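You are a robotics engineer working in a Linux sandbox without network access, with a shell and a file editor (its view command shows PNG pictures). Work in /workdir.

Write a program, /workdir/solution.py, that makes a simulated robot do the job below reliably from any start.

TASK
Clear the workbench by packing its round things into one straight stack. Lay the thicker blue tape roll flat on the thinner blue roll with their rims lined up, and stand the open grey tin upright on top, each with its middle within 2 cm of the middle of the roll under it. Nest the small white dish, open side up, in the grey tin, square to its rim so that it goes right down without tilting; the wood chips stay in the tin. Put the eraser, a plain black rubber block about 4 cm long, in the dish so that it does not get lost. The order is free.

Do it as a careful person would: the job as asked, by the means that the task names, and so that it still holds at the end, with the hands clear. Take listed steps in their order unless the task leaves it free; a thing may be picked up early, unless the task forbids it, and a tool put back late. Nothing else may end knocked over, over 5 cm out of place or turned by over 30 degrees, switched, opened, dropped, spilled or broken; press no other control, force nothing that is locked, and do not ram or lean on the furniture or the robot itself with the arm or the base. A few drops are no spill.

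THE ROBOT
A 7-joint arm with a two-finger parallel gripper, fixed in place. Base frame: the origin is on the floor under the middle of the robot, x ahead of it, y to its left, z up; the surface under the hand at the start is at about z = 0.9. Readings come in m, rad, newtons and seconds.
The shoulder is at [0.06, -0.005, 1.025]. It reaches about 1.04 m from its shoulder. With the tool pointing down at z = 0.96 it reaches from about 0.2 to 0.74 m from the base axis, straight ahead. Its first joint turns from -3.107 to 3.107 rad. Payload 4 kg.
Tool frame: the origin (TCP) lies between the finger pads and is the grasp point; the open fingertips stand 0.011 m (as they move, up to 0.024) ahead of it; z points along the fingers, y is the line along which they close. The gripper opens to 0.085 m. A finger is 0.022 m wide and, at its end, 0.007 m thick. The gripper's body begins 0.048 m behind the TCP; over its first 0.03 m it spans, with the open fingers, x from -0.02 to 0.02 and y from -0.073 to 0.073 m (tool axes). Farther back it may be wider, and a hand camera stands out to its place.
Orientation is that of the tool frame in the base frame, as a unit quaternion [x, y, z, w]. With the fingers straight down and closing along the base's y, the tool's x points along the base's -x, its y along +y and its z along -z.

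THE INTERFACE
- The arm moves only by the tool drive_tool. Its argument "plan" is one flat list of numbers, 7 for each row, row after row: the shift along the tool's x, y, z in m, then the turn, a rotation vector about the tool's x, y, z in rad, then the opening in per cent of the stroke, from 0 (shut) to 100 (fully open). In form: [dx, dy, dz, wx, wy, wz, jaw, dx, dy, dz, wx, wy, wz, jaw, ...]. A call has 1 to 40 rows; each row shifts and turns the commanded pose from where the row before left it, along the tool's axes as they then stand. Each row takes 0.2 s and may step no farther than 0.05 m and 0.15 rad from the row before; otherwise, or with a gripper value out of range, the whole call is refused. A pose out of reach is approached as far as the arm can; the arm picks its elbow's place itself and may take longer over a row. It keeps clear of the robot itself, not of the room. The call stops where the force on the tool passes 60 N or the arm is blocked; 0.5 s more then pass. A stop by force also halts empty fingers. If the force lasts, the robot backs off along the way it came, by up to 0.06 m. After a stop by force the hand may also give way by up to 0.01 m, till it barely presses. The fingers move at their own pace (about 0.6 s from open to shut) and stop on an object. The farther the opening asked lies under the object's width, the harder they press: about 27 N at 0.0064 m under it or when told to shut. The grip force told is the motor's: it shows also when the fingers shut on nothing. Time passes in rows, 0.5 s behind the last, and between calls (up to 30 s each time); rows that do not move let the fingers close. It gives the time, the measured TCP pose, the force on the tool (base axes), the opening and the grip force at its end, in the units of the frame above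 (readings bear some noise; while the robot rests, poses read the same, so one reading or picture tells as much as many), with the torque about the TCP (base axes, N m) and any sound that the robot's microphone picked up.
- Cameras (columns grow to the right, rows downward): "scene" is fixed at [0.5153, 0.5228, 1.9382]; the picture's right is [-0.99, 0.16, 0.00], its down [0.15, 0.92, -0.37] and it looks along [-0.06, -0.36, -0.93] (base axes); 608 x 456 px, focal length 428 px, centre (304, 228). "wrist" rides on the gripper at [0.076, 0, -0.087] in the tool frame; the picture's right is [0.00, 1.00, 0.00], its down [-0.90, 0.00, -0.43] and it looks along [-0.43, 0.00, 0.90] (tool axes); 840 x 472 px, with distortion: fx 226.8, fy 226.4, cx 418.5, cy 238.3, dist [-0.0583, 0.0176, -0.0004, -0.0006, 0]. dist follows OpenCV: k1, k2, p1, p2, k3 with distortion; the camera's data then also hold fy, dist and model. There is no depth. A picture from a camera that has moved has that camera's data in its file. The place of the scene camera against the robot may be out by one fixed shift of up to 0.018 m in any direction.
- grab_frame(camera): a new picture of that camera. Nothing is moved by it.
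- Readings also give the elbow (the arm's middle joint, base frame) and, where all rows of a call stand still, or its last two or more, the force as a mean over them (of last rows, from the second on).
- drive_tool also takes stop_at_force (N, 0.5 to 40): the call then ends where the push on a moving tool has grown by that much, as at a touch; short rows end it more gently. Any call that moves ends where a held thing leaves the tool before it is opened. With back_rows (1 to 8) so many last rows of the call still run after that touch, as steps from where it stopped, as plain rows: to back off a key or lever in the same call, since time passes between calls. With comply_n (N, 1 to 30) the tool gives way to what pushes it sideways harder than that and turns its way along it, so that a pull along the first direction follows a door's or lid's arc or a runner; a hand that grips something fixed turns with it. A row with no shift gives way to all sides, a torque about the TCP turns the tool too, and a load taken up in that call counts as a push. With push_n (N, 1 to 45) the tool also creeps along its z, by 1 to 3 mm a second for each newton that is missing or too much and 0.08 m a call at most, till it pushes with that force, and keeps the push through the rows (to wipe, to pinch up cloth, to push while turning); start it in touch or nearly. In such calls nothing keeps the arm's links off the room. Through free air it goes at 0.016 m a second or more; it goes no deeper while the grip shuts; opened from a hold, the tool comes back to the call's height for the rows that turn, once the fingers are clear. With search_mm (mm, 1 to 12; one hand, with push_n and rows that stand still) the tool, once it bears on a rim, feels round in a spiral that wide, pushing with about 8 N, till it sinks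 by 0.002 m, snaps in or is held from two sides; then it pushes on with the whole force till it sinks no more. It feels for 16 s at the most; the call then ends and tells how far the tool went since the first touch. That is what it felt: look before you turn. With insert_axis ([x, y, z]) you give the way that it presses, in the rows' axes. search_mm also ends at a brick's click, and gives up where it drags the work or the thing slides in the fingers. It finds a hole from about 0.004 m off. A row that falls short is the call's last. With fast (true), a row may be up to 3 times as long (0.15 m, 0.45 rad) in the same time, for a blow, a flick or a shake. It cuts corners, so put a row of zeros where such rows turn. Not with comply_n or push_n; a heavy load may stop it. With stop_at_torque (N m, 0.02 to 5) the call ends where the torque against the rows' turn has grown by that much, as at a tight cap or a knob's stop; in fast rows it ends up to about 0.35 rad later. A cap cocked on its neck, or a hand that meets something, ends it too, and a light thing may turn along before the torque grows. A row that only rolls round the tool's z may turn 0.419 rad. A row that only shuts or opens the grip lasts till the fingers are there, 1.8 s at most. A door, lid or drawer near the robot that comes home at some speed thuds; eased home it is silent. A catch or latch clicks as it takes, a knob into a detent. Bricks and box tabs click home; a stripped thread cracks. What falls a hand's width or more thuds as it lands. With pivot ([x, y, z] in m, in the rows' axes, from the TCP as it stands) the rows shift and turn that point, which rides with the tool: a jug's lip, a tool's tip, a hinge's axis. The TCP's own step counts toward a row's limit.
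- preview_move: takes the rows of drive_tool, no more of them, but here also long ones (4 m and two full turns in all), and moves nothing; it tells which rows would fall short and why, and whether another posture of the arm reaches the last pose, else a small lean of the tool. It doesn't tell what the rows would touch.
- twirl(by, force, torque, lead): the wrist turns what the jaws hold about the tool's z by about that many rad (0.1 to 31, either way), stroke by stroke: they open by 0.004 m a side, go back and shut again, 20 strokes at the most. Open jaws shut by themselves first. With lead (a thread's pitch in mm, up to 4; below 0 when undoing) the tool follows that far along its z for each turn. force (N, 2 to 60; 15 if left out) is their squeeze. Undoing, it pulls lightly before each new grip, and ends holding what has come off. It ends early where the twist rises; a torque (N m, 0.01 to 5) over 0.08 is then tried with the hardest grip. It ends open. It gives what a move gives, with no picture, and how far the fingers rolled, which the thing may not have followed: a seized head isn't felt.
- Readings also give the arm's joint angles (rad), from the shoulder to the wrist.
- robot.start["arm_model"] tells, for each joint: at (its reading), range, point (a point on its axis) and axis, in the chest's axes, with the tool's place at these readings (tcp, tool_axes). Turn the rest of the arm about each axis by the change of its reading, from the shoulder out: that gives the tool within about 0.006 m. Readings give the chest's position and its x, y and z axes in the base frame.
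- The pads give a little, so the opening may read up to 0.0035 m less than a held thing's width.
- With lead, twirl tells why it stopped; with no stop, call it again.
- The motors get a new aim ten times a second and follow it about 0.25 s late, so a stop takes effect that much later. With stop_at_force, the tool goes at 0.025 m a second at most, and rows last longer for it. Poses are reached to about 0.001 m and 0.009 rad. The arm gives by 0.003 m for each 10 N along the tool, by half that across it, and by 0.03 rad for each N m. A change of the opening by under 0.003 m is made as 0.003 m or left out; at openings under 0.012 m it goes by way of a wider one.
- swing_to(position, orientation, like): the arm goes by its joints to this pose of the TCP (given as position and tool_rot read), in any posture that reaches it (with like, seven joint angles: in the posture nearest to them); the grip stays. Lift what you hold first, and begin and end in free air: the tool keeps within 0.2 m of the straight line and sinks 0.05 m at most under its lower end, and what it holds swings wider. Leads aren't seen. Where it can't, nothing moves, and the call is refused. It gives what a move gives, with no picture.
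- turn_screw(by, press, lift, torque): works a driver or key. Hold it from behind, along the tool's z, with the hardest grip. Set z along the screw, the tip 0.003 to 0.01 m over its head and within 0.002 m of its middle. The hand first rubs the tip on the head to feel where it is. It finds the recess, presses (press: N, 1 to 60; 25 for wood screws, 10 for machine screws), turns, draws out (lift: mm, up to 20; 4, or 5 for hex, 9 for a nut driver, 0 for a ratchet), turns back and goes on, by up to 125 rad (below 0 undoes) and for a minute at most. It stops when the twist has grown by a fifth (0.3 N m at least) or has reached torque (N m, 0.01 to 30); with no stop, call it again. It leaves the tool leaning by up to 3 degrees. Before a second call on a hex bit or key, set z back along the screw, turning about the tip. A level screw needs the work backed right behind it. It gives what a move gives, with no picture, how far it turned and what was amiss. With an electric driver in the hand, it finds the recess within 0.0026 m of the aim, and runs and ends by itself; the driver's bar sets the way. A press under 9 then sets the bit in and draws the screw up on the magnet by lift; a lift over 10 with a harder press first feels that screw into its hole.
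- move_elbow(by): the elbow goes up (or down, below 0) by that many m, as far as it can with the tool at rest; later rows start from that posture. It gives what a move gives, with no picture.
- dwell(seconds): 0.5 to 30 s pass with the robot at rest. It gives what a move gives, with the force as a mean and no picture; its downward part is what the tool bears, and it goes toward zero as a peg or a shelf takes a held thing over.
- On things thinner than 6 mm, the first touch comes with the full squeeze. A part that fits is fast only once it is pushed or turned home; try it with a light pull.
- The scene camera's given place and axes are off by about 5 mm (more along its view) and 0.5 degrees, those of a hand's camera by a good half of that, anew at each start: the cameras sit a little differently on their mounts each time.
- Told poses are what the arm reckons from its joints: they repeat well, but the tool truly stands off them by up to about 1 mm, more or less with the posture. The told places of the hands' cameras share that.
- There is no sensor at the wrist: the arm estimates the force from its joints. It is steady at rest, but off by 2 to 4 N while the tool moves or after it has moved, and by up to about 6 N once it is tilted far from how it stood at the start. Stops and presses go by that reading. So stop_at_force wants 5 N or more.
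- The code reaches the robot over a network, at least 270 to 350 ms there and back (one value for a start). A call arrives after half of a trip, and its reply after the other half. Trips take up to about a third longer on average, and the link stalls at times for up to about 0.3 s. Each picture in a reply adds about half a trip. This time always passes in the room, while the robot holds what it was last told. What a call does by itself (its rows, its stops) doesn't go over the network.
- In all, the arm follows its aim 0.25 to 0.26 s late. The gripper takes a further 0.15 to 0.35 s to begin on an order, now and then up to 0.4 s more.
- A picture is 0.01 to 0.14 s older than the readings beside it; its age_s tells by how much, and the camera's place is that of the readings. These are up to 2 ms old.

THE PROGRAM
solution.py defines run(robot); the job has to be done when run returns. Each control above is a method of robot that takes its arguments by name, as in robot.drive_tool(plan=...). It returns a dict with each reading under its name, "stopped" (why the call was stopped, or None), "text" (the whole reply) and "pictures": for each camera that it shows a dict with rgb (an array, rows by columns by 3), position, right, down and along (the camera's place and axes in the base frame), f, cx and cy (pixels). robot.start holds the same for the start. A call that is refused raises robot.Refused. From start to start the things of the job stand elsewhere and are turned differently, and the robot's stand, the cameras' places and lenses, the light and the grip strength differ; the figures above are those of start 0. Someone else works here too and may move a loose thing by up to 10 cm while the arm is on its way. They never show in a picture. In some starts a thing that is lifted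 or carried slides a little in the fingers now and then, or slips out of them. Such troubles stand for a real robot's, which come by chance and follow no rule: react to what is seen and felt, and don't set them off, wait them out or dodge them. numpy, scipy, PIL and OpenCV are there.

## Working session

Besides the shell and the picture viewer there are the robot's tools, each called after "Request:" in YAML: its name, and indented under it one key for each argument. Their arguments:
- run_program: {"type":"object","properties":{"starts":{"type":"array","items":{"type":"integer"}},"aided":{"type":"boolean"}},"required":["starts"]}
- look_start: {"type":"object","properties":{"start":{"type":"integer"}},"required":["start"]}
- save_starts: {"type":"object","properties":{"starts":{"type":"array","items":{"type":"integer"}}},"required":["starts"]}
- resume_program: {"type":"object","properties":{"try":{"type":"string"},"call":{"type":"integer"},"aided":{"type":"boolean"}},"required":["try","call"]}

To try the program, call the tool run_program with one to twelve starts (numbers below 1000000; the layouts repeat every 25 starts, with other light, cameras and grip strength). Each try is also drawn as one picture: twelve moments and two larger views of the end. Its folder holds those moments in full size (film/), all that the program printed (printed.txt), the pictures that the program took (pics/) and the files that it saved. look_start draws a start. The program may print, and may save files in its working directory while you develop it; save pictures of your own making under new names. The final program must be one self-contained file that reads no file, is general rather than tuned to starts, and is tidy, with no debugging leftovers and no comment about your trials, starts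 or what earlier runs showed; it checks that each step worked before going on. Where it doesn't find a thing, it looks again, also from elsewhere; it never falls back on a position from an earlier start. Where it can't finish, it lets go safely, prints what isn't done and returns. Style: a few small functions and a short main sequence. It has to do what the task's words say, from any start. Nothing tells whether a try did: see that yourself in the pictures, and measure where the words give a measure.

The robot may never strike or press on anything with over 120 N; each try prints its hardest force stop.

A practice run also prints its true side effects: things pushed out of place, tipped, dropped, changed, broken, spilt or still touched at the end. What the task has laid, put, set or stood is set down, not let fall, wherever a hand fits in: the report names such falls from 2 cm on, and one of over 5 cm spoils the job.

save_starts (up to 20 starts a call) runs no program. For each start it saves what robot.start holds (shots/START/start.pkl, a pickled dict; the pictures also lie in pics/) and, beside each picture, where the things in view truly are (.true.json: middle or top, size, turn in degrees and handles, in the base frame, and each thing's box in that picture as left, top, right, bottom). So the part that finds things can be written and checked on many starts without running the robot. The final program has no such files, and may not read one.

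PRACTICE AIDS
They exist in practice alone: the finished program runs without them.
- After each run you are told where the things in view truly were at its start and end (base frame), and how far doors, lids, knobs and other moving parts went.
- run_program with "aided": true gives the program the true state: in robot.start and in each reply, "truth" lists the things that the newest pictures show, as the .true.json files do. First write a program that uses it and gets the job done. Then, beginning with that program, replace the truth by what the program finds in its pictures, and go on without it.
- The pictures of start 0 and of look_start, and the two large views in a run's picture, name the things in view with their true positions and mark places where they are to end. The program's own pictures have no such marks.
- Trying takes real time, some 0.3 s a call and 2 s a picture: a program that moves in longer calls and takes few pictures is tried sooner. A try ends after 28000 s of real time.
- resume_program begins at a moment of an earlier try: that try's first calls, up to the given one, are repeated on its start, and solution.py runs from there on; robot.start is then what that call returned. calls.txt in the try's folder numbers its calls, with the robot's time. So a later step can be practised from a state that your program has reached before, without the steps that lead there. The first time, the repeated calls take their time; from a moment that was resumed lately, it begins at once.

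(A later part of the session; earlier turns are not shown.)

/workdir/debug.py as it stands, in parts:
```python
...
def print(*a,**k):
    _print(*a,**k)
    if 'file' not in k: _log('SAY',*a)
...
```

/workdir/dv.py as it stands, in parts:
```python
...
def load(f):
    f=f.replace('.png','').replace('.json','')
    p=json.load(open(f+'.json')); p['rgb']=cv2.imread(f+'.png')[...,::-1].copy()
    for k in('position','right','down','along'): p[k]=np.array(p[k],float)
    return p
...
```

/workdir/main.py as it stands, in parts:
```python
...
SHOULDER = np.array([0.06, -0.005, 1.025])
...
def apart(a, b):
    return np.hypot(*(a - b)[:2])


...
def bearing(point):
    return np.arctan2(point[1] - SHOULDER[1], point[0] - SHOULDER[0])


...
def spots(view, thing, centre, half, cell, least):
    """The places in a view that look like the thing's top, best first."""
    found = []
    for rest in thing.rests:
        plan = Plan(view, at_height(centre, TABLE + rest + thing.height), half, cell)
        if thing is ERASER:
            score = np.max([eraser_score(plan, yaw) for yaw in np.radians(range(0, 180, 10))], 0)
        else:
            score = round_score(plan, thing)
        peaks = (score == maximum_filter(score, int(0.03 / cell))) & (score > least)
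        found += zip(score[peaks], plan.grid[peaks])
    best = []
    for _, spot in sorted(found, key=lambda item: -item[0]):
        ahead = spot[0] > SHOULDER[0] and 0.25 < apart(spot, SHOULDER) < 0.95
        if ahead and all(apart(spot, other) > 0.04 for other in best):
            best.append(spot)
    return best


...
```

Request:
run_program:
  starts: [100,101,102,103,104,105,106,107,108,109,110,111]

```text
start 100: the program ran to its end; ended at 1443 s after 846 calls; force stops 0; side effects: oil dish tipped; picture: runs/022_start100/film.png
truly, at the start (base frame, m): blue masking tape roll middle [0.48, 0.37, 0.971], turned -45.0 degrees; masking tape middle [0.699, 0.198, 0.912], turned 42.0 degrees; scrap tin middle [0.664, -0.084, 0.93], turned -63.0 degrees; white oil dish middle [0.62, 0.041, 0.918], turned 40.0 degrees; black eraser middle [0.303, 0.592, 0.914], turned -39.0 degrees; mahogany offcut middle [0.228, 0.282, 0.933], turned -90.0 degrees; inner handscrew handle middle [0.38, 0.39, 0.927], turned to -0.0 degrees (shut 0.0, open 360.0); blue pencil middle [0.381, 0.32, 0.906], turned -117.0 degrees; spiral notepad middle [0.336, 0.429, 0.905], turned -111.0 degrees; loose ebony fretboard middle [0.268, 0.483, 0.912], turned -132.0 degrees; wooden handscrew clamp middle [0.438, 0.387, 0.925], turned -108.0 degrees; green bench mat middle [0.247, 0.483, 0.901], turned -45.0 degrees; fret spacing card middle [0.425, 0.211, 0.902], turned -107.0 degrees; small glue bottle middle [0.246, 0.52, 0.911], turned -133.0 degrees; handscrew jaw middle [0.49, 0.386, 0.925], turned to -0.0 degrees (shut -12.0, open 38.0); guitar neck middle [0.04, 0.516, 0.976], turned 63.0 degrees
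truly, at the end (base frame, m): blue masking tape roll middle [0.698, 0.198, 0.949], turned -63.0 degrees; masking tape middle [0.699, 0.198, 0.912], turned 42.0 degrees; scrap tin middle [0.664, -0.084, 0.93], turned -63.0 degrees; white oil dish middle [0.582, -0.135, 0.93], turned 1.0 degrees; black eraser middle [0.581, -0.16, 0.915], turned -177.0 degrees
truly, parts that move: inner handscrew handle turns from 0 (shut) to 360 (open) degrees: -0 at the start, -0 to -0 on the way, -0 at the end; handscrew jaw turns from -12 (shut) to 38 (open) degrees: -0 at the start, -0 to -0 on the way, -0 at the end; outer handscrew handle turns from 0 (shut) to 360 (open) degrees: -0 at the start, -0 to -0 on the way, 0 at the end; vice jaw slides from 0 (shut) to 130 (open) mm: 14 at the start, 14 to 14 on the way, 14 at the end; blue bar clamp pad slides from 0 (shut) to 25 (open) mm: -0 at the start, -0 to -0 on the way, -0 at the end; blue bar clamp handle turns from 0 (shut) to 360 (open) degrees: -0 at the start, -0 to -0 on the way, -0 at the end; blue bar clamp jaw slides from 0 (shut) to 420 (open) mm: 0 at the start, 0 to 0 on the way, 0 at the end; grey bar clamp handle turns from 0 (shut) to 360 (open) degrees: 0 at the start, 0 to 0 on the way, 0 at the end
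Setback: the dish slipped out of the fingers
Setback: cannot find the dish
Setback: cannot find the dish
Setback: cannot find the dish
Setback: cannot find the dish
Setback: cannot find the dish
Setback: cannot find the dish
Setback: cannot find the dish
Setback: cannot find the dish
Setback: cannot find the dish
Setback: cannot find the dish
Setback: cannot find the dish
Setback: cannot find the dish
Not done: dish to tin, tin to thick roll.

start 101: the program ran to its end; ended at 217 s after 115 calls; force stops 0; side effects: none; picture: runs/022_start101/film.png
truly, at the start (base frame, m): blue masking tape roll middle [0.48, 0.37, 0.971], turned -45.0 degrees; masking tape middle [0.76, 0.092, 0.912], turned 121.0 degrees; scrap tin middle [0.574, -0.048, 0.93], turned 3.0 degrees; white oil dish middle [0.605, 0.205, 0.918], turned 21.0 degrees; black eraser middle [0.303, 0.592, 0.914], turned -39.0 degrees; wood chip middle [0.573, -0.03, 0.908], turned 11.0 degrees; wood chip middle [0.574, -0.048, 0.908], turned 7.0 degrees; fret spacing card middle [0.425, 0.211, 0.902], turned -107.0 degrees; wood chip middle [0.575, -0.066, 0.908], turned 3.0 degrees; mahogany offcut middle [0.228, 0.282, 0.933], turned -90.0 degrees; blue pencil middle [0.381, 0.32, 0.906], turned -117.0 degrees; outer handscrew handle middle [0.553, 0.333, 0.926], turned to -0.0 degrees (shut 0.0, open 360.0); wooden handscrew clamp middle [0.438, 0.387, 0.925], turned -108.0 degrees; blue bar clamp middle [0.46, -0.049, 0.734], turned -45.0 degrees; inner handscrew handle middle [0.38, 0.39, 0.927], turned to -0.0 degrees (shut 0.0, open 360.0); blue bar clamp pad middle [0.521, -0.11, 0.747], slid to -0.0 (shut 0.0, open 0.025)
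truly, at the end (base frame, m): blue masking tape roll middle [0.764, 0.093, 0.949], turned -75.0 degrees; masking tape middle [0.76, 0.091, 0.912], turned 121.0 degrees; scrap tin middle [0.766, 0.089, 1.003], turned 16.0 degrees; white oil dish middle [0.766, 0.089, 1.014], turned 16.0 degrees; black eraser middle [0.764, 0.089, 1.006], turned -164.0 degrees; fret spacing card middle [0.425, 0.211, 0.902], turned -107.0 degrees; outer handscrew handle middle [0.553, 0.333, 0.926], turned to -0.0 degrees (shut 0.0, open 360.0); blue pencil middle [0.381, 0.32, 0.906], turned -117.0 degrees; handscrew jaw middle [0.49, 0.386, 0.925], turned to -0.0 degrees (shut -12.0, open 38.0); wooden handscrew clamp middle [0.438, 0.387, 0.925], turned -108.0 degrees; mahogany offcut middle [0.228, 0.282, 0.933], turned -90.0 degrees; inner handscrew handle middle [0.38, 0.39, 0.927], turned to 0.0 degrees (shut 0.0, open 360.0)
truly, parts that move: outer handscrew handle turns from 0 (shut) to 360 (open) degrees: -0 at the start, -0 to -0 on the way, -0 at the end; inner handscrew handle turns from 0 (shut) to 360 (open) degrees: -0 at the start, -0 to -0 on the way, 0 at the end; blue bar clamp pad slides from 0 (shut) to 25 (open) mm: -0 at the start, -0 to -0 on the way, -0 at the end; handscrew jaw turns from -12 (shut) to 38 (open) degrees: -0 at the start, -0 to -0 on the way, -0 at the end; blue bar clamp jaw slides from 0 (shut) to 420 (open) mm: 0 at the start, 0 to 0 on the way, 0 at the end; blue bar clamp handle turns from 0 (shut) to 360 (open) degrees: -0 at the start, -0 to -0 on the way, -0 at the end
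Done.

start 102: the program ran to its end; ended at 209 s after 114 calls; force stops 0; side effects: none; picture: runs/022_start102/film.png
truly, at the start (base frame, m): blue masking tape roll middle [0.48, 0.37, 0.971], turned -45.0 degrees; masking tape middle [0.718, 0.227, 0.912], turned -136.0 degrees; scrap tin middle [0.574, -0.102, 0.93], turned 104.0 degrees; white oil dish middle [0.527, 0.05, 0.918], turned 23.0 degrees; black eraser middle [0.303, 0.592, 0.914], turned -39.0 degrees; fret spacing card middle [0.425, 0.211, 0.902], turned -107.0 degrees; mahogany offcut middle [0.228, 0.282, 0.933], turned -90.0 degrees; wood chip middle [0.557, -0.106, 0.908], turned 112.0 degrees; wood chip middle [0.574, -0.102, 0.908], turned 108.0 degrees; wood chip middle [0.592, -0.097, 0.908], turned 104.0 degrees; blue pencil middle [0.381, 0.32, 0.906], turned -117.0 degrees; wooden handscrew clamp middle [0.438, 0.387, 0.925], turned -108.0 degrees; outer handscrew handle middle [0.553, 0.333, 0.926], turned to -0.0 degrees (shut 0.0, open 360.0); inner handscrew handle middle [0.38, 0.39, 0.927], turned to -0.0 degrees (shut 0.0, open 360.0); handscrew jaw middle [0.49, 0.386, 0.925], turned to -0.0 degrees (shut -12.0, open 38.0); blue bar clamp middle [0.46, -0.049, 0.734], turned -45.0 degrees
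truly, at the end (base frame, m): blue masking tape roll middle [0.717, 0.229, 0.949], turned -63.0 degrees; masking tape middle [0.718, 0.227, 0.912], turned -136.0 degrees; scrap tin middle [0.719, 0.224, 1.003], turned 133.0 degrees; white oil dish middle [0.719, 0.224, 1.015], turned 30.0 degrees; black eraser middle [0.717, 0.224, 1.006], turned -166.0 degrees; fret spacing card middle [0.425, 0.211, 0.902], turned -107.0 degrees; outer handscrew handle middle [0.553, 0.333, 0.926], turned to -0.0 degrees (shut 0.0, open 360.0); blue pencil middle [0.381, 0.32, 0.906], turned -117.0 degrees; wooden handscrew clamp middle [0.438, 0.387, 0.925], turned -108.0 degrees; handscrew jaw middle [0.49, 0.386, 0.925], turned to -0.0 degrees (shut -12.0, open 38.0); inner handscrew handle middle [0.38, 0.39, 0.927], turned to 0.0 degrees (shut 0.0, open 360.0); mahogany offcut middle [0.228, 0.282, 0.933], turned -90.0 degrees; spiral notepad middle [0.336, 0.429, 0.905], turned -111.0 degrees
truly, parts that move: outer handscrew handle turns from 0 (shut) to 360 (open) degrees: -0 at the start, -0 to -0 on the way, -0 at the end; inner handscrew handle turns from 0 (shut) to 360 (open) degrees: -0 at the start, -0 to -0 on the way, 0 at the end; handscrew jaw turns from -12 (shut) to 38 (open) degrees: -0 at the start, -0 to -0 on the way, -0 at the end
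Done.

start 103: the program ran to its end; ended at 221 s after 121 calls; force stops 0; side effects: none; picture: runs/022_start103/film.png
truly, at the start (base frame, m): blue masking tape roll middle [0.445, 0.405, 0.971], turned -45.0 degrees; masking tape middle [0.585, 0.184, 0.912], turned 29.0 degrees; scrap tin middle [0.732, -0.032, 0.93], turned 10.0 degrees; white oil dish middle [0.496, -0.001, 0.918], turned 3.0 degrees; black eraser middle [0.268, 0.627, 0.914], turned -39.0 degrees; fret spacing card middle [0.389, 0.246, 0.902], turned -107.0 degrees; blue bar clamp pad middle [0.485, -0.074, 0.747], slid to -0.0 (shut 0.0, open 0.025); wood chip middle [0.729, -0.014, 0.908], turned 18.0 degrees; wood chip middle [0.732, -0.032, 0.908], turned 14.0 degrees; wood chip middle [0.735, -0.049, 0.908], turned 10.0 degrees; blue bar clamp jaw middle [0.513, -0.102, 0.734], slid to 0.0 (shut 0.0, open 0.42); blue bar clamp handle middle [0.553, -0.142, 0.747], turned to -0.0 degrees (shut 0.0, open 360.0)
truly, at the end (base frame, m): blue masking tape roll middle [0.586, 0.185, 0.949], turned -67.0 degrees; masking tape middle [0.585, 0.184, 0.912], turned 29.0 degrees; scrap tin middle [0.588, 0.18, 1.003], turned 32.0 degrees; white oil dish middle [0.588, 0.18, 1.014], turned 32.0 degrees; black eraser middle [0.589, 0.18, 1.006], turned -150.0 degrees; fret spacing card middle [0.389, 0.246, 0.902], turned -107.0 degrees; outer handscrew handle middle [0.518, 0.369, 0.926], turned to -0.0 degrees (shut 0.0, open 360.0); blue pencil middle [0.346, 0.356, 0.906], turned -117.0 degrees; handscrew jaw middle [0.455, 0.421, 0.925], turned to -0.0 degrees (shut -12.0, open 38.0); wooden handscrew clamp middle [0.402, 0.422, 0.925], turned -108.0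 degrees; inner handscrew handle middle [0.345, 0.425, 0.927], turned to 0.0 degrees (shut 0.0, open 360.0); mahogany offcut middle [0.193, 0.317, 0.933], turned -90.0 degrees
truly, parts that move: blue bar clamp pad slides from 0 (shut) to 25 (open) mm: -0 at the start, -0 to -0 on the way, -0 at the end; blue bar clamp jaw slides from 0 (shut) to 420 (open) mm: 0 at the start, 0 to 0 on the way, 0 at the end; blue bar clamp handle turns from 0 (shut) to 360 (open) degrees: -0 at the start, -0 to -0 on the way, -0 at the end; outer handscrew handle turns from 0 (shut) to 360 (open) degrees: -0 at the start, -0 to -0 on the way, -0 at the end; handscrew jaw turns from -12 (shut) to 38 (open) degrees: -0 at the start, -0 to -0 on the way, -0 at the end; inner handscrew handle turns from 0 (shut) to 360 (open) degrees: -0 at the start, -0 to -0 on the way, 0 at the end; grey bar clamp pad slides from 0 (shut) to 25 (open) mm: 0 at the start, 0 to 0 on the way, 0 at the end; grey bar clamp jaw slides from 0 (shut) to 420 (open) mm: 0 at the start, 0 to 0 on the way, 0 at the end
Done.

start 104: the program ran to its end; ended at 217 s after 115 calls; force stops 0; side effects: none; picture: runs/022_start104/film.png
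truly, at the start (base frame, m): blue masking tape roll middle [0.445, 0.405, 0.971], turned -45.0 degrees; masking tape middle [0.601, 0.194, 0.912], turned -148.0 degrees; scrap tin middle [0.696, -0.1, 0.93], turned -147.0 degrees; white oil dish middle [0.52, 0.06, 0.918], turned 101.0 degrees; black eraser middle [0.268, 0.627, 0.914], turned -39.0 degrees; fret spacing card middle [0.389, 0.246, 0.902], turned -107.0 degrees; mahogany offcut middle [0.193, 0.317, 0.933], turned -90.0 degrees; blue pencil middle [0.346, 0.356, 0.906], turned -117.0 degrees; wooden handscrew clamp middle [0.402, 0.422, 0.925], turned -108.0 degrees; inner handscrew handle middle [0.345, 0.425, 0.927], turned to -0.0 degrees (shut 0.0, open 360.0); outer handscrew handle middle [0.518, 0.369, 0.926], turned to -0.0 degrees (shut 0.0, open 360.0); handscrew jaw middle [0.455, 0.421, 0.925], turned to -0.0 degrees (shut -12.0, open 38.0); spiral notepad middle [0.301, 0.464, 0.905], turned -111.0 degrees
truly, at the end (base frame, m): blue masking tape roll middle [0.6, 0.194, 0.949], turned -66.0 degrees; masking tape middle [0.601, 0.194, 0.912], turned -148.0 degrees; scrap tin middle [0.601, 0.189, 1.003], turned -119.0 degrees; white oil dish middle [0.602, 0.188, 1.013], turned 113.0 degrees; black eraser middle [0.602, 0.188, 1.005], turned -160.0 degrees; fret spacing card middle [0.389, 0.246, 0.902], turned -107.0 degrees; outer handscrew handle middle [0.518, 0.369, 0.926], turned to 0.0 degrees (shut 0.0, open 360.0); blue pencil middle [0.346, 0.356, 0.906], turned -117.0 degrees; handscrew jaw middle [0.455, 0.421, 0.925], turned to 0.0 degrees (shut -12.0, open 38.0); wooden handscrew clamp middle [0.402, 0.422, 0.925], turned -108.0 degrees; inner handscrew handle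 middle [0.345, 0.425, 0.927], turned to -0.0 degrees (shut 0.0, open 360.0); mahogany offcut middle [0.193, 0.317, 0.933], turned -90.0 degrees
truly, parts that move: inner handscrew handle turns from 0 (shut) to 360 (open) degrees: -0 at the start, -0 to -0 on the way, -0 at the end; outer handscrew handle turns from 0 (shut) to 360 (open) degrees: -0 at the start, -0 to -0 on the way, 0 at the end; handscrew jaw turns from -12 (shut) to 38 (open) degrees: -0 at the start, -0 to -0 on the way, 0 at the end
Done.

start 105: the program ran to its end; ended at 321 s after 171 calls; force stops 0; side effects: none; picture: runs/022_start105/film.png
truly, at the start (base frame, m): blue masking tape roll middle [0.48, 0.37, 0.971], turned -45.0 degrees; masking tape middle [0.786, 0.058, 0.912], turned -65.0 degrees; scrap tin middle [0.672, -0.025, 0.93], turned -172.0 degrees; white oil dish middle [0.643, 0.17, 0.918], turned -33.0 degrees; black eraser middle [0.303, 0.592, 0.914], turned -39.0 degrees; fret spacing card middle [0.425, 0.211, 0.902], turned -107.0 degrees; mahogany offcut middle [0.228, 0.282, 0.933], turned -90.0 degrees; blue pencil middle [0.381, 0.32, 0.906], turned -117.0 degrees; wood chip middle [0.669, -0.007, 0.908], turned -172.0 degrees; wood chip middle [0.672, -0.025, 0.908], turned -168.0 degrees; wooden handscrew clamp middle [0.438, 0.387, 0.925], turned -108.0 degrees; outer handscrew handle middle [0.553, 0.333, 0.926], turned to -0.0 degrees (shut 0.0, open 360.0); inner handscrew handle middle [0.38, 0.39, 0.927], turned to -0.0 degrees (shut 0.0, open 360.0); wood chip middle [0.674, -0.043, 0.908], turned -164.0 degrees; handscrew jaw middle [0.49, 0.386, 0.925], turned to -0.0 degrees (shut -12.0, open 38.0); blue bar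 clamp middle [0.46, -0.049, 0.734], turned -45.0 degrees
truly, at the end (base frame, m): blue masking tape roll middle [0.79, 0.062, 0.949], turned -79.0 degrees; masking tape middle [0.786, 0.058, 0.912], turned -65.0 degrees; scrap tin middle [0.791, 0.057, 1.003], turned -164.0 degrees; white oil dish middle [0.791, 0.058, 1.017], turned -41.0 degrees; black eraser middle [0.79, 0.06, 1.009], turned -172.0 degrees; fret spacing card middle [0.425, 0.211, 0.902], turned -107.0 degrees; outer handscrew handle middle [0.553, 0.333, 0.926], turned to -0.0 degrees (shut 0.0, open 360.0); blue pencil middle [0.381, 0.32, 0.906], turned -117.0 degrees; handscrew jaw middle [0.49, 0.386, 0.925], turned to -0.0 degrees (shut -12.0, open 38.0); wooden handscrew clamp middle [0.438, 0.387, 0.925], turned -108.0 degrees
truly, parts that move: outer handscrew handle turns from 0 (shut) to 360 (open) degrees: -0 at the start, -0 to -0 on the way, -0 at the end; inner handscrew handle turns from 0 (shut) to 360 (open) degrees: -0 at the start, -0 to -0 on the way, 0 at the end; handscrew jaw turns from -12 (shut) to 38 (open) degrees: -0 at the start, -0 to -0 on the way, -0 at the end; blue bar clamp pad slides from 0 (shut) to 25 (open) mm: -0 at the start, -0 to -0 on the way, -0 at the end; blue bar clamp handle turns from 0 (shut) to 360 (open) degrees: -0 at the start, -0 to -0 on the way, -0 at the end; blue bar clamp jaw slides from 0 (shut) to 420 (open) mm: 0 at the start, 0 to 0 on the way, 0 at the end
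Setback: the eraser slipped out of the fingers
Setback: a finger came down on the eraser
Setback: the fingers missed the eraser
Done.

start 106: the program ran to its end; ended at 223 s after 117 calls; force stops 0; side effects: none; picture: runs/022_start106/film.png
truly, at the start (base frame, m): blue masking tape roll middle [0.516, 0.405, 0.971], turned -45.0 degrees; masking tape middle [0.758, 0.34, 0.912], turned -92.0 degrees; scrap tin middle [0.711, -0.157, 0.93], turned -58.0 degrees; white oil dish middle [0.568, 0.05, 0.918], turned 104.0 degrees; black eraser middle [0.338, 0.627, 0.914], turned -39.0 degrees; mahogany offcut middle [0.263, 0.317, 0.933], turned -90.0 degrees; blue pencil middle [0.416, 0.356, 0.906], turned -117.0 degrees; fret spacing card middle [0.46, 0.246, 0.902], turned -107.0 degrees; inner handscrew handle middle [0.416, 0.425, 0.927], turned to -0.0 degrees (shut 0.0, open 360.0); wooden handscrew clamp middle [0.473, 0.422, 0.925], turned -108.0 degrees; spiral notepad middle [0.371, 0.464, 0.905], turned -111.0 degrees; handscrew jaw middle [0.525, 0.421, 0.925], turned to -0.0 degrees (shut -12.0, open 38.0); outer handscrew handle middle [0.588, 0.369, 0.926], turned to -0.0 degrees (shut 0.0, open 360.0); loose ebony fretboard middle [0.303, 0.518, 0.912], turned -132.0 degrees; green bench mat middle [0.282, 0.519, 0.901], turned -45.0 degrees; small glue bottle middle [0.281, 0.555, 0.911], turned -133.0 degrees
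truly, at the end (base frame, m): blue masking tape roll middle [0.758, 0.338, 0.949], turned -54.0 degrees; masking tape middle [0.758, 0.34, 0.912], turned -92.0 degrees; scrap tin middle [0.764, 0.334, 1.003], turned -25.0 degrees; white oil dish middle [0.764, 0.334, 1.014], turned 129.0 degrees; black eraser middle [0.764, 0.332, 1.006], turned -150.0 degrees; fret spacing card middle [0.46, 0.246, 0.902], turned -107.0 degrees; blue pencil middle [0.416, 0.356, 0.906], turned -117.0 degrees; outer handscrew handle middle [0.588, 0.369, 0.926], turned to -0.0 degrees (shut 0.0, open 360.0); mahogany offcut middle [0.263, 0.317, 0.933], turned -90.0 degrees; wooden handscrew clamp middle [0.473, 0.422, 0.925], turned -108.0 degrees; inner handscrew handle middle [0.416, 0.425, 0.927], turned to 0.0 degrees (shut 0.0, open 360.0); handscrew jaw middle [0.525, 0.421, 0.925], turned to -0.0 degrees (shut -12.0, open 38.0); spiral notepad middle [0.371, 0.464, 0.905], turned -111.0 degrees
truly, parts that move: inner handscrew handle turns from 0 (shut) to 360 (open) degrees: -0 at the start, -0 to -0 on the way, 0 at the end; handscrew jaw turns from -12 (shut) to 38 (open) degrees: -0 at the start, -0 to -0 on the way, -0 at the end; outer handscrew handle turns from 0 (shut) to 360 (open) degrees: -0 at the start, -0 to -0 on the way, -0 at the end
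Done.

start 107: the program ran to its end; ended at 230 s after 128 calls; force stops 0; side effects: none; picture: runs/022_start107/film.png
truly, at the start (base frame, m): blue masking tape roll middle [0.48, 0.37, 0.971], turned -45.0 degrees; masking tape middle [0.691, 0.308, 0.912], turned -53.0 degrees; scrap tin middle [0.794, 0.081, 0.93], turned -115.0 degrees; white oil dish middle [0.585, -0.007, 0.918], turned -113.0 degrees; black eraser middle [0.303, 0.592, 0.914], turned -39.0 degrees; inner handscrew handle middle [0.38, 0.39, 0.927], turned to -0.0 degrees (shut 0.0, open 360.0); blue pencil middle [0.381, 0.32, 0.906], turned -117.0 degrees; mahogany offcut middle [0.228, 0.281, 0.933], turned -90.0 degrees; wooden handscrew clamp middle [0.438, 0.387, 0.925], turned -108.0 degrees; fret spacing card middle [0.425, 0.21, 0.902], turned -107.0 degrees; handscrew jaw middle [0.49, 0.386, 0.925], turned to -0.0 degrees (shut -12.0, open 38.0); spiral notepad middle [0.336, 0.428, 0.905], turned -111.0 degrees; outer handscrew handle middle [0.553, 0.333, 0.926], turned to -0.0 degrees (shut 0.0, open 360.0); loose ebony fretboard middle [0.268, 0.483, 0.912], turned -132.0 degrees; green bench mat middle [0.247, 0.483, 0.901], turned -45.0 degrees; small glue bottle middle [0.246, 0.52, 0.911], turned -133.0 degrees
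truly, at the end (base frame, m): blue masking tape roll middle [0.693, 0.311, 0.949], turned -58.0 degrees; masking tape middle [0.691, 0.308, 0.912], turned -52.0 degrees; scrap tin middle [0.696, 0.305, 1.003], turned -95.0 degrees; white oil dish middle [0.696, 0.305, 1.019], turned -81.0 degrees; black eraser middle [0.694, 0.306, 1.01], turned -149.0 degrees; fret spacing card middle [0.425, 0.21, 0.902], turned -107.0 degrees; outer handscrew handle middle [0.553, 0.333, 0.926], turned to -0.0 degrees (shut 0.0, open 360.0); blue pencil middle [0.381, 0.32, 0.906], turned -117.0 degrees; wooden handscrew clamp middle [0.438, 0.387, 0.925], turned -108.0 degrees; handscrew jaw middle [0.49, 0.386, 0.925], turned to -0.0 degrees (shut -12.0, open 38.0); inner handscrew handle middle [0.38, 0.39, 0.927], turned to 0.0 degrees (shut 0.0, open 360.0); mahogany offcut middle [0.228, 0.281, 0.933], turned -90.0 degrees; spiral notepad middle [0.336, 0.428, 0.905], turned -111.0 degrees; loose ebony fretboard middle [0.268, 0.483, 0.912], turned -132.0 degrees
truly, parts that move: inner handscrew handle turns from 0 (shut) to 360 (open) degrees: -0 at the start, -0 to -0 on the way, 0 at the end; handscrew jaw turns from -12 (shut) to 38 (open) degrees: -0 at the start, -0 to -0 on the way, -0 at the end; outer handscrew handle turns from 0 (shut) to 360 (open) degrees: -0 at the start, -0 to -0 on the way, -0 at the end; blue bar clamp jaw slides from 0 (shut) to 420 (open) mm: 0 at the start, 0 to 0 on the way, 0 at the end; blue bar clamp handle turns from 0 (shut) to 360 (open) degrees: -0 at the start, -0 to -0 on the way, -0 at the end
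Setback: the arm fell short
Done.

start 108: the program ran to its end; ended at 212 s after 117 calls; force stops 0; side effects: none; picture: runs/022_start108/film.png
truly, at the start (base frame, m): blue masking tape roll middle [0.48, 0.37, 0.971], turned -45.0 degrees; masking tape middle [0.793, 0.195, 0.912], turned 116.0 degrees; scrap tin middle [0.653, -0.102, 0.93], turned 108.0 degrees; white oil dish middle [0.503, -0.016, 0.918], turned -85.0 degrees; black eraser middle [0.303, 0.592, 0.914], turned -39.0 degrees; fret spacing card middle [0.425, 0.211, 0.902], turned -107.0 degrees; wood chip middle [0.636, -0.108, 0.908], turned 116.0 degrees; wood chip middle [0.653, -0.102, 0.908], turned 112.0 degrees; wood chip middle [0.67, -0.097, 0.908], turned 108.0 degrees; mahogany offcut middle [0.228, 0.282, 0.933], turned -90.0 degrees; blue pencil middle [0.381, 0.32, 0.906], turned -117.0 degrees; blue bar clamp pad middle [0.521, -0.11, 0.747], slid to -0.0 (shut 0.0, open 0.025); blue bar clamp middle [0.46, -0.049, 0.734], turned -45.0 degrees
truly, at the end (base frame, m): blue masking tape roll middle [0.793, 0.194, 0.949], turned -66.0 degrees; masking tape middle [0.793, 0.195, 0.912], turned 116.0 degrees; scrap tin middle [0.795, 0.188, 1.003], turned 130.0 degrees; white oil dish middle [0.795, 0.188, 1.015], turned -76.0 degrees; black eraser middle [0.794, 0.187, 1.006], turned -173.0 degrees; fret spacing card middle [0.425, 0.211, 0.902], turned -107.0 degrees; outer handscrew handle middle [0.553, 0.333, 0.926], turned to -0.0 degrees (shut 0.0, open 360.0); blue pencil middle [0.381, 0.32, 0.906], turned -117.0 degrees; wooden handscrew clamp middle [0.438, 0.387, 0.925], turned -108.0 degrees; handscrew jaw middle [0.49, 0.386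, 0.925], turned to -0.0 degrees (shut -12.0, open 38.0); inner handscrew handle middle [0.38, 0.39, 0.927], turned to 0.0 degrees (shut 0.0, open 360.0); mahogany offcut middle [0.228, 0.282, 0.933], turned -90.0 degrees
truly, parts that move: blue bar clamp pad slides from 0 (shut) to 25 (open) mm: -0 at the start, -0 to -0 on the way, -0 at the end; inner handscrew handle turns from 0 (shut) to 360 (open) degrees: -0 at the start, -0 to -0 on the way, 0 at the end; handscrew jaw turns from -12 (shut) to 38 (open) degrees: -0 at the start, -0 to -0 on the way, -0 at the end; outer handscrew handle turns from 0 (shut) to 360 (open) degrees: -0 at the start, -0 to -0 on the way, -0 at the end
Done.

start 109: the program ran to its end; ended at 239 s after 130 calls; force stops 0; side effects: none; picture: runs/022_start109/film.png
truly, at the start (base frame, m): blue masking tape roll middle [0.48, 0.441, 0.971], turned -45.0 degrees; masking tape middle [0.677, 0.303, 0.912], turned 97.0 degrees; scrap tin middle [0.794, 0.127, 0.93], turned 61.0 degrees; white oil dish middle [0.549, 0.149, 0.918], turned 29.0 degrees; black eraser middle [0.303, 0.663, 0.914], turned -39.0 degrees; fret spacing card middle [0.425, 0.281, 0.902], turned -107.0 degrees; mahogany offcut middle [0.228, 0.352, 0.933], turned -90.0 degrees; blue pencil middle [0.381, 0.391, 0.906], turned -117.0 degrees; outer handscrew handle middle [0.553, 0.404, 0.926], turned to -0.0 degrees (shut 0.0, open 360.0)
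truly, at the end (base frame, m): blue masking tape roll middle [0.677, 0.307, 0.949], turned -62.0 degrees; masking tape middle [0.677, 0.303, 0.912], turned 97.0 degrees; scrap tin middle [0.679, 0.302, 1.003], turned 77.0 degrees; white oil dish middle [0.679, 0.302, 1.019], turned 38.0 degrees; black eraser middle [0.678, 0.302, 1.01], turned -152.0 degrees; fret spacing card middle [0.425, 0.281, 0.902], turned -107.0 degrees; outer handscrew handle middle [0.553, 0.404, 0.926], turned to -0.0 degrees (shut 0.0, open 360.0); blue pencil middle [0.381, 0.391, 0.906], turned -117.0 degrees; wooden handscrew clamp middle [0.438, 0.458, 0.925], turned -108.0 degrees; handscrew jaw middle [0.49, 0.456, 0.925], turned to -0.0 degrees (shut -12.0, open 38.0); mahogany offcut middle [0.228, 0.352, 0.933], turned -90.0 degrees; inner handscrew handle middle [0.38, 0.461, 0.927], turned to 0.0 degrees (shut 0.0, open 360.0); spiral notepad middle [0.336, 0.499, 0.905], turned -111.0 degrees
truly, parts that move: outer handscrew handle turns from 0 (shut) to 360 (open) degrees: -0 at the start, -0 to -0 on the way, -0 at the end; handscrew jaw turns from -12 (shut) to 38 (open) degrees: -0 at the start, -0 to -0 on the way, -0 at the end; inner handscrew handle turns from 0 (shut) to 360 (open) degrees: -0 at the start, -0 to -0 on the way, 0 at the end
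Setback: the arm fell short
Done.

start 110: the program ran to its end; ended at 220 s after 122 calls; force stops 0; side effects: none; picture: runs/022_start110/film.png
truly, at the start (base frame, m): blue masking tape roll middle [0.445, 0.405, 0.971], turned -45.0 degrees; masking tape middle [0.648, 0.205, 0.912], turned 134.0 degrees; scrap tin middle [0.718, 0.083, 0.93], turned 180.0 degrees; white oil dish middle [0.496, 0.038, 0.918], turned 32.0 degrees; black eraser middle [0.268, 0.627, 0.914], turned -39.0 degrees; fret spacing card middle [0.389, 0.246, 0.902], turned -107.0 degrees; outer handscrew handle middle [0.518, 0.369, 0.926], turned to -0.0 degrees (shut 0.0, open 360.0); blue pencil middle [0.346, 0.356, 0.906], turned -117.0 degrees; wooden handscrew clamp middle [0.402, 0.422, 0.925], turned -108.0 degrees; handscrew jaw middle [0.455, 0.421, 0.925], turned to -0.0 degrees (shut -12.0, open 38.0); inner handscrew handle middle [0.345, 0.425, 0.927], turned to -0.0 degrees (shut 0.0, open 360.0); mahogany offcut middle [0.193, 0.317, 0.933], turned -90.0 degrees; spiral notepad middle [0.301, 0.464, 0.905], turned -111.0 degrees; wood chip middle [0.718, 0.101, 0.908], turned 180.0 degrees; wood chip middle [0.718, 0.083, 0.908], turned -176.0 degrees; wood chip middle [0.718, 0.065, 0.908], turned -172.0 degrees
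truly, at the end (base frame, m): blue masking tape roll middle [0.646, 0.206, 0.949], turned -65.0 degrees; masking tape middle [0.648, 0.205, 0.912], turned 134.0 degrees; scrap tin middle [0.648, 0.201, 1.003], turned -170.0 degrees; white oil dish middle [0.649, 0.201, 1.014], turned 36.0 degrees; black eraser middle [0.648, 0.202, 1.006], turned -170.0 degrees; fret spacing card middle [0.389, 0.246, 0.902], turned -107.0 degrees; outer handscrew handle middle [0.518, 0.369, 0.926], turned to -0.0 degrees (shut 0.0, open 360.0); blue pencil middle [0.346, 0.356, 0.906], turned -117.0 degrees; handscrew jaw middle [0.455, 0.421, 0.925], turned to -0.0 degrees (shut -12.0, open 38.0); wooden handscrew clamp middle [0.402, 0.422, 0.925], turned -108.0 degrees; inner handscrew handle middle [0.345, 0.425, 0.927], turned to -0.0 degrees (shut 0.0, open 360.0); mahogany offcut middle [0.193, 0.317, 0.933], turned -90.0 degrees
truly, parts that move: outer handscrew handle turns from 0 (shut) to 360 (open) degrees: -0 at the start, -0 to -0 on the way, -0 at the end; handscrew jaw turns from -12 (shut) to 38 (open) degrees: -0 at the start, -0 to -0 on the way, -0 at the end; inner handscrew handle turns from 0 (shut) to 360 (open) degrees: -0 at the start, -0 to -0 on the way, -0 at the end; vice jaw slides from 0 (shut) to 130 (open) mm: 14 at the start, 14 to 14 on the way, 14 at the end
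Done.

start 111: the program ran to its end; ended at 1597 s after 1052 calls; force stops 0; side effects: none; picture: runs/022_start111/film.png
truly, at the start (base frame, m): blue masking tape roll middle [0.511, -0.339, 0.971], turned -135.0 degrees; masking tape middle [0.255, -0.714, 0.912], turned 27.0 degrees; scrap tin middle [0.05, -0.583, 0.93], turned 15.0 degrees; white oil dish middle [0.218, -0.423, 0.918], turned -86.0 degrees; black eraser middle [0.733, -0.162, 0.914], turned -129.0 degrees; wood chip middle [0.046, -0.566, 0.908], turned 23.0 degrees; wood chip middle [0.05, -0.583, 0.908], turned 19.0 degrees; wood chip middle [0.055, -0.601, 0.908], turned 15.0 degrees; fret spacing card middle [0.352, -0.283, 0.902], turned 163.0 degrees; blue bar clamp jaw middle [0.004, -0.407, 0.734], slid to 0.0 (shut 0.0, open 0.42); blue bar clamp handle middle [-0.036, -0.447, 0.747], turned to -0.0 degrees (shut 0.0, open 360.0); outer handscrew handle middle [0.475, -0.412, 0.926], turned to -0.0 degrees (shut 0.0, open 360.0)
truly, at the end (base frame, m): blue masking tape roll middle [0.256, -0.714, 0.949], turned -169.0 degrees; masking tape middle [0.255, -0.714, 0.912], turned 27.0 degrees; scrap tin middle [0.05, -0.583, 0.93], turned 15.0 degrees; white oil dish middle [0.218, -0.423, 0.918], turned -86.0 degrees; black eraser middle [0.733, -0.162, 0.914], turned -129.0 degrees; fret spacing card middle [0.352, -0.283, 0.902], turned 163.0 degrees; outer handscrew handle middle [0.475, -0.412, 0.926], turned to -0.0 degrees (shut 0.0, open 360.0); wooden handscrew clamp middle [0.528, -0.296, 0.925], turned 162.0 degrees; handscrew jaw middle [0.527, -0.349, 0.925], turned to -0.0 degrees (shut -12.0, open 38.0); blue pencil middle [0.462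, -0.24, 0.906], turned 153.0 degrees; inner handscrew handle middle [0.531, -0.239, 0.927], turned to 0.0 degrees (shut 0.0, open 360.0); mahogany offcut middle [0.423, -0.087, 0.933], turned -180.0 degrees; spiral notepad middle [0.57, -0.195, 0.905], turned 159.0 degrees; loose ebony fretboard middle [0.624, -0.127, 0.912], turned 138.0 degrees; steel hook rule middle [0.686, -0.268, 0.907], turned 115.0 degrees; green bench mat middle [0.625, -0.106, 0.901], turned -135.0 degrees
truly, parts that move: blue bar clamp jaw slides from 0 (shut) to 420 (open) mm: 0 at the start, 0 to 0 on the way, 0 at the end; blue bar clamp handle turns from 0 (shut) to 360 (open) degrees: -0 at the start, -0 to -0 on the way, -0 at the end; outer handscrew handle turns from 0 (shut) to 360 (open) degrees: -0 at the start, -0 to -0 on the way, -0 at the end; inner handscrew handle turns from 0 (shut) to 360 (open) degrees: -0 at the start, -0 to -0 on the way, 0 at the end; handscrew jaw turns from -12 (shut) to 38 (open) degrees: -0 at the start, -0 to -0 on the way, -0 at the end; vice jaw slides from 0 (shut) to 130 (open) mm: 14 at the start, 14 to 14 on the way, 14 at the end; vice tommy bar slides from 0 (shut) to 160 (open) mm: -0 at the start, -0 to -0 on the way, -0 at the end; vice screw turns from 0 (shut) to 360 (open) degrees: 0 at the start, 0 to 0 on the way, 0 at the end
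Setback: cannot find the tin
Setback: cannot find the tin
Setback: cannot find the tin
Setback: cannot find the tin
Setback: cannot find the tin
Setback: cannot find the tin
Setback: cannot find the tin
Setback: cannot find the tin
Setback: cannot find the tin
Setback: cannot find the tin
Setback: cannot find the tin
Setback: cannot find the tin
Setback: cannot find the tin
Setback: cannot find the tin
Not done: thick roll to thin roll, eraser to dish, dish to tin, tin to thick roll.
```

View /workdir/runs/022_start100/film.png

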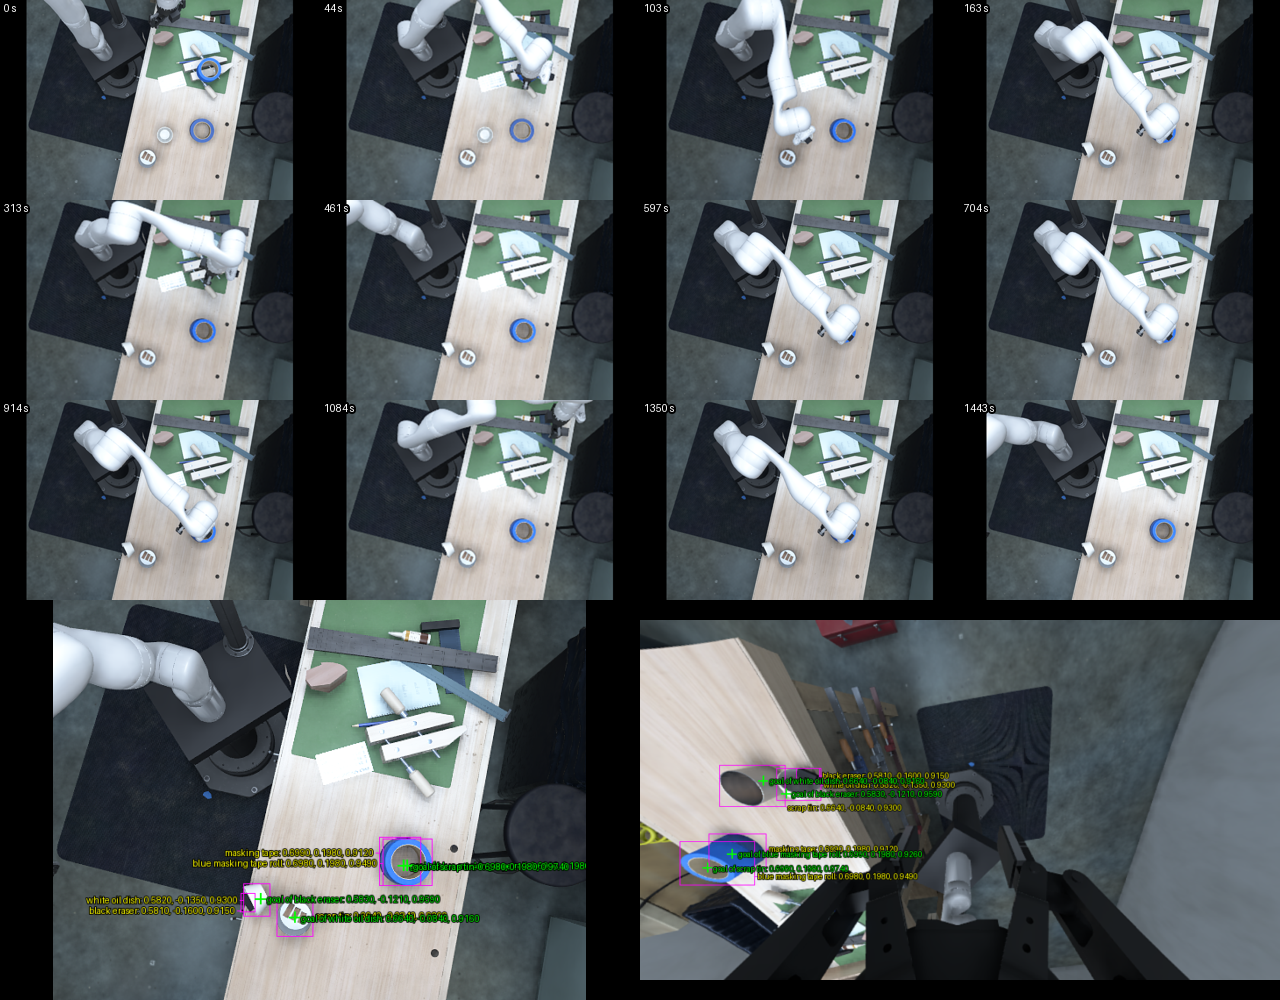

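```bash
cd /workdir && ls runs/022_start100 && sed -n 70,92p runs/022_start100/calls.txt | cut -c1-230; grep -n -i "short" runs/022_start107/calls.txt runs/022_start109/calls.txt | cut -c1-300
```

```text
calls.txt
film
film.png
pics
printed.txt
solution.py
70 122.2 s grab_frame
71 124.1 s drive_tool
72 129.2 s drive_tool
73 131.4 s drive_tool
74 133.0 s drive_tool
75 134.5 s drive_tool
76 136.1 s drive_tool
77 137.9 s drive_tool
78 139.7 s drive_tool
79 142.5 s swing_to
80 144.7 s drive_tool
81 145.0 s grab_frame
82 146.8 s drive_tool
83 147.1 s grab_frame
84 148.7 s drive_tool
85 149.1 s grab_frame
86 151.8 s drive_tool
87 152.1 s grab_frame
88 155.6 s drive_tool
89 155.8 s grab_frame
90 159.4 s drive_tool
91 159.7 s grab_frame
92 162.6 s drive_tool
```

```bash
cd /workdir && for f in $(grep -l "slipped" runs/0*/log.txt); do echo "== $f"; grep -B3 -A3 "slipped" $f | grep -E "mv|MOVED|slipped" | sed 's/  */ /g; s/\[ /[/g; s/j \[[^]]*\]//' | cut -c1-140 | head -6; done | head -120
python3 - <<'E'
s=open('/workdir/main.py').read()
a="""        ahead = spot[0] > SHOULDER[0] and 0.25 < apart(spot, SHOULDER) < 0.95
"""
b="""        ahead = abs(bearing(spot)) < 2.0 and 0.25 < apart(spot, SHOULDER) < 0.95
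"""
assert a in s
open('/workdir/main.py','w').write(s.replace(a,b))
E
cat main.py debug.py > solution.py; python3 - <<'E'
import json,glob,numpy as np
names=['blue masking tape roll','masking tape','scrap tin','white oil dish','black eraser']
out={n:[] for n in names}
for f in glob.glob('/workdir/shots/*/pics/*.true.json'):
    d=json.load(open(f)); d=d if isinstance(d,list) else d.get('things',d)
    for t in d:
        if t['name'] in out:
            c=t.get('centre') or t.get('middle'); out[t['name']].append((np.arctan2(c[1],c[0]-0.06),np.hypot(c[1],c[0]-0.06)))
for n,v in out.items():
    v=np.array(v); print(n,len(v),v.min(0).round(2),v.max(0).round(2))
E
```

```text
== runs/011_start18/log.txt
109.8 mv 59 [0.7158 -0.1929 1.0403] F [-1.3, 0.6, 0.9] w 0.0189  
115.0 mv 60 [0.5569 0.4362 1.0401] F [-0.2, 0.3, 2.7] w 0.0848  
115.0 SAY Setback: the eraser slipped out of the fingers
116.8 mv 61 [0.562 0.4426 1.0396] F [-2.1, 0.3, 1.3] w 0.0848  
118.6 mv 63 [0.5455 0.4414 1.0403] F [-0.6, -0.5, 0.0] w 0.0848  
120.5 mv 65 [0.5441 0.4274 1.1114] F [-0.6, 1.4, 0.0] w 0.0848  
== runs/012_start24/log.txt
158.5 mv 92 [0.7307 -0.1346 0.9727] F [1.4, -0.2, -2.8] w 0.0788  
160.0 mv 93 [0.7305 -0.1349 1.04 ] F [-0.5, -0.4, 0.4] w 0.0661  stopped in row 4: the held thing left the tool; the commanded pose is now t
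160.0 SAY Setback: the tin slipped out of the fingers
167.2 mv 95 [0.7373 0.2392 1.0525] F [0.6, 0.0, 1.4] w 0.0661  
184.4 mv 106 [0.7296 -0.1362 1.0393] F [1.3, -1.1, -0.4] w 0.0788  
185.5 mv 107 [0.7307 -0.1268 1.039 ] F [0.9, 0.4, 0.5] w 0.0661  stopped in row 1: the held thing left the tool; the commanded pose is now t
== runs/014_start6/log.txt
180.3 mv 103 [0.7098 -0.1544 0.9718] F [0.9, 1.6, -0.9] w 0.0792  
181.9 mv 104 [0.7095 -0.1536 1.0371] F [3.0, 2.1, 0.4] w 0.0664  stopped in row 4: the held thing left the tool; the commanded pose is now t
181.9 SAY Setback: the tin slipped out of the fingers
189.9 mv 106 [0.6764 0.2982 1.0509] F [0.7, 0.8, 0.6] w 0.0664  
== runs/015_start10/log.txt
155.8 mv 87 [0.495 0.0383 0.9626] F [-0.9, -1.0, -1.6] w 0.0721  
157.4 mv 88 [0.4955 0.0389 1.0398] F [-1.2, -1.5, -0.4] w 0.0598  stopped in row 4: the held thing left the tool; the commanded pose is now 
157.4 SAY Setback: the dish slipped out of the fingers
163.8 mv 90 [0.6405 0.0742 1.0387] F [-0.2, -1.7, 0.1] w 0.0598  
== runs/015_start20/log.txt
186.3 mv 102 [0.6207 -0.114 1.0415] F [-1.8, -1.5, -3.2] w 0.0788  
187.9 mv 103 [0.6493 0.0045 1.0544] F [-0.8, -0.4, -2.3] w 0.0663  stopped in row 4: the held thing left the tool; the commanded pose is now
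187.9 SAY Setback: the tin slipped out of the fingers
193.2 mv 105 [0.6614 0.0034 1.0518] F [-1.6, -3.1, -0.5] w 0.0663  
== runs/015_start25/log.txt
136.1 mv 69 [0.6208 0.0417 0.9625] F [-0.5, -0.7, 0.3] w 0.0705  
136.8 mv 70 [0.6206 0.0418 0.9662] F [0.0, -0.1, 0.6] w 0.0605  stopped in row 1: the held thing left the tool; the commanded pose is now th
136.8 SAY Setback: the dish slipped out of the fingers
138.5 mv 71 [0.6206 0.0422 1.0401] F [0.6, -1.0, 0.1] w 0.0605  
143.4 mv 73 [0.5879 -0.0747 1.0389] F [0.8, -0.7, 1.1] w 0.0605  
== runs/020_start33/log.txt
164.1 mv 87 [0.5018 -0.016 0.9626] F [0.9, 0.8, 0.4] w 0.0733  
164.9 mv 88 [0.502 -0.0163 0.9669] F [0.6, 0.7, 0.4] w 0.0605  stopped in row 1: the held thing left the tool; the commanded pose is now the
164.9 SAY Setback: the dish slipped out of the fingers
166.6 mv 89 [0.5013 -0.0156 1.0403] F [0.7, 0.5, -0.4] w 0.0605  
172.4 mv 91 [0.5779 -0.0902 1.0399] F [-0.2, 0.5, -0.1] w 0.0605  
blue masking tape roll 80 [-0.64  0.56] [0.81 0.61]
masking tape 80 [-1.3   0.56] [0.46 0.82]
scrap tin 80 [-1.59  0.46] [0.17 0.74]
white oil dish 80 [-1.21  0.32] [0.36 0.67]
black eraser 80 [-0.24  0.64] [1.25 0.76]
```

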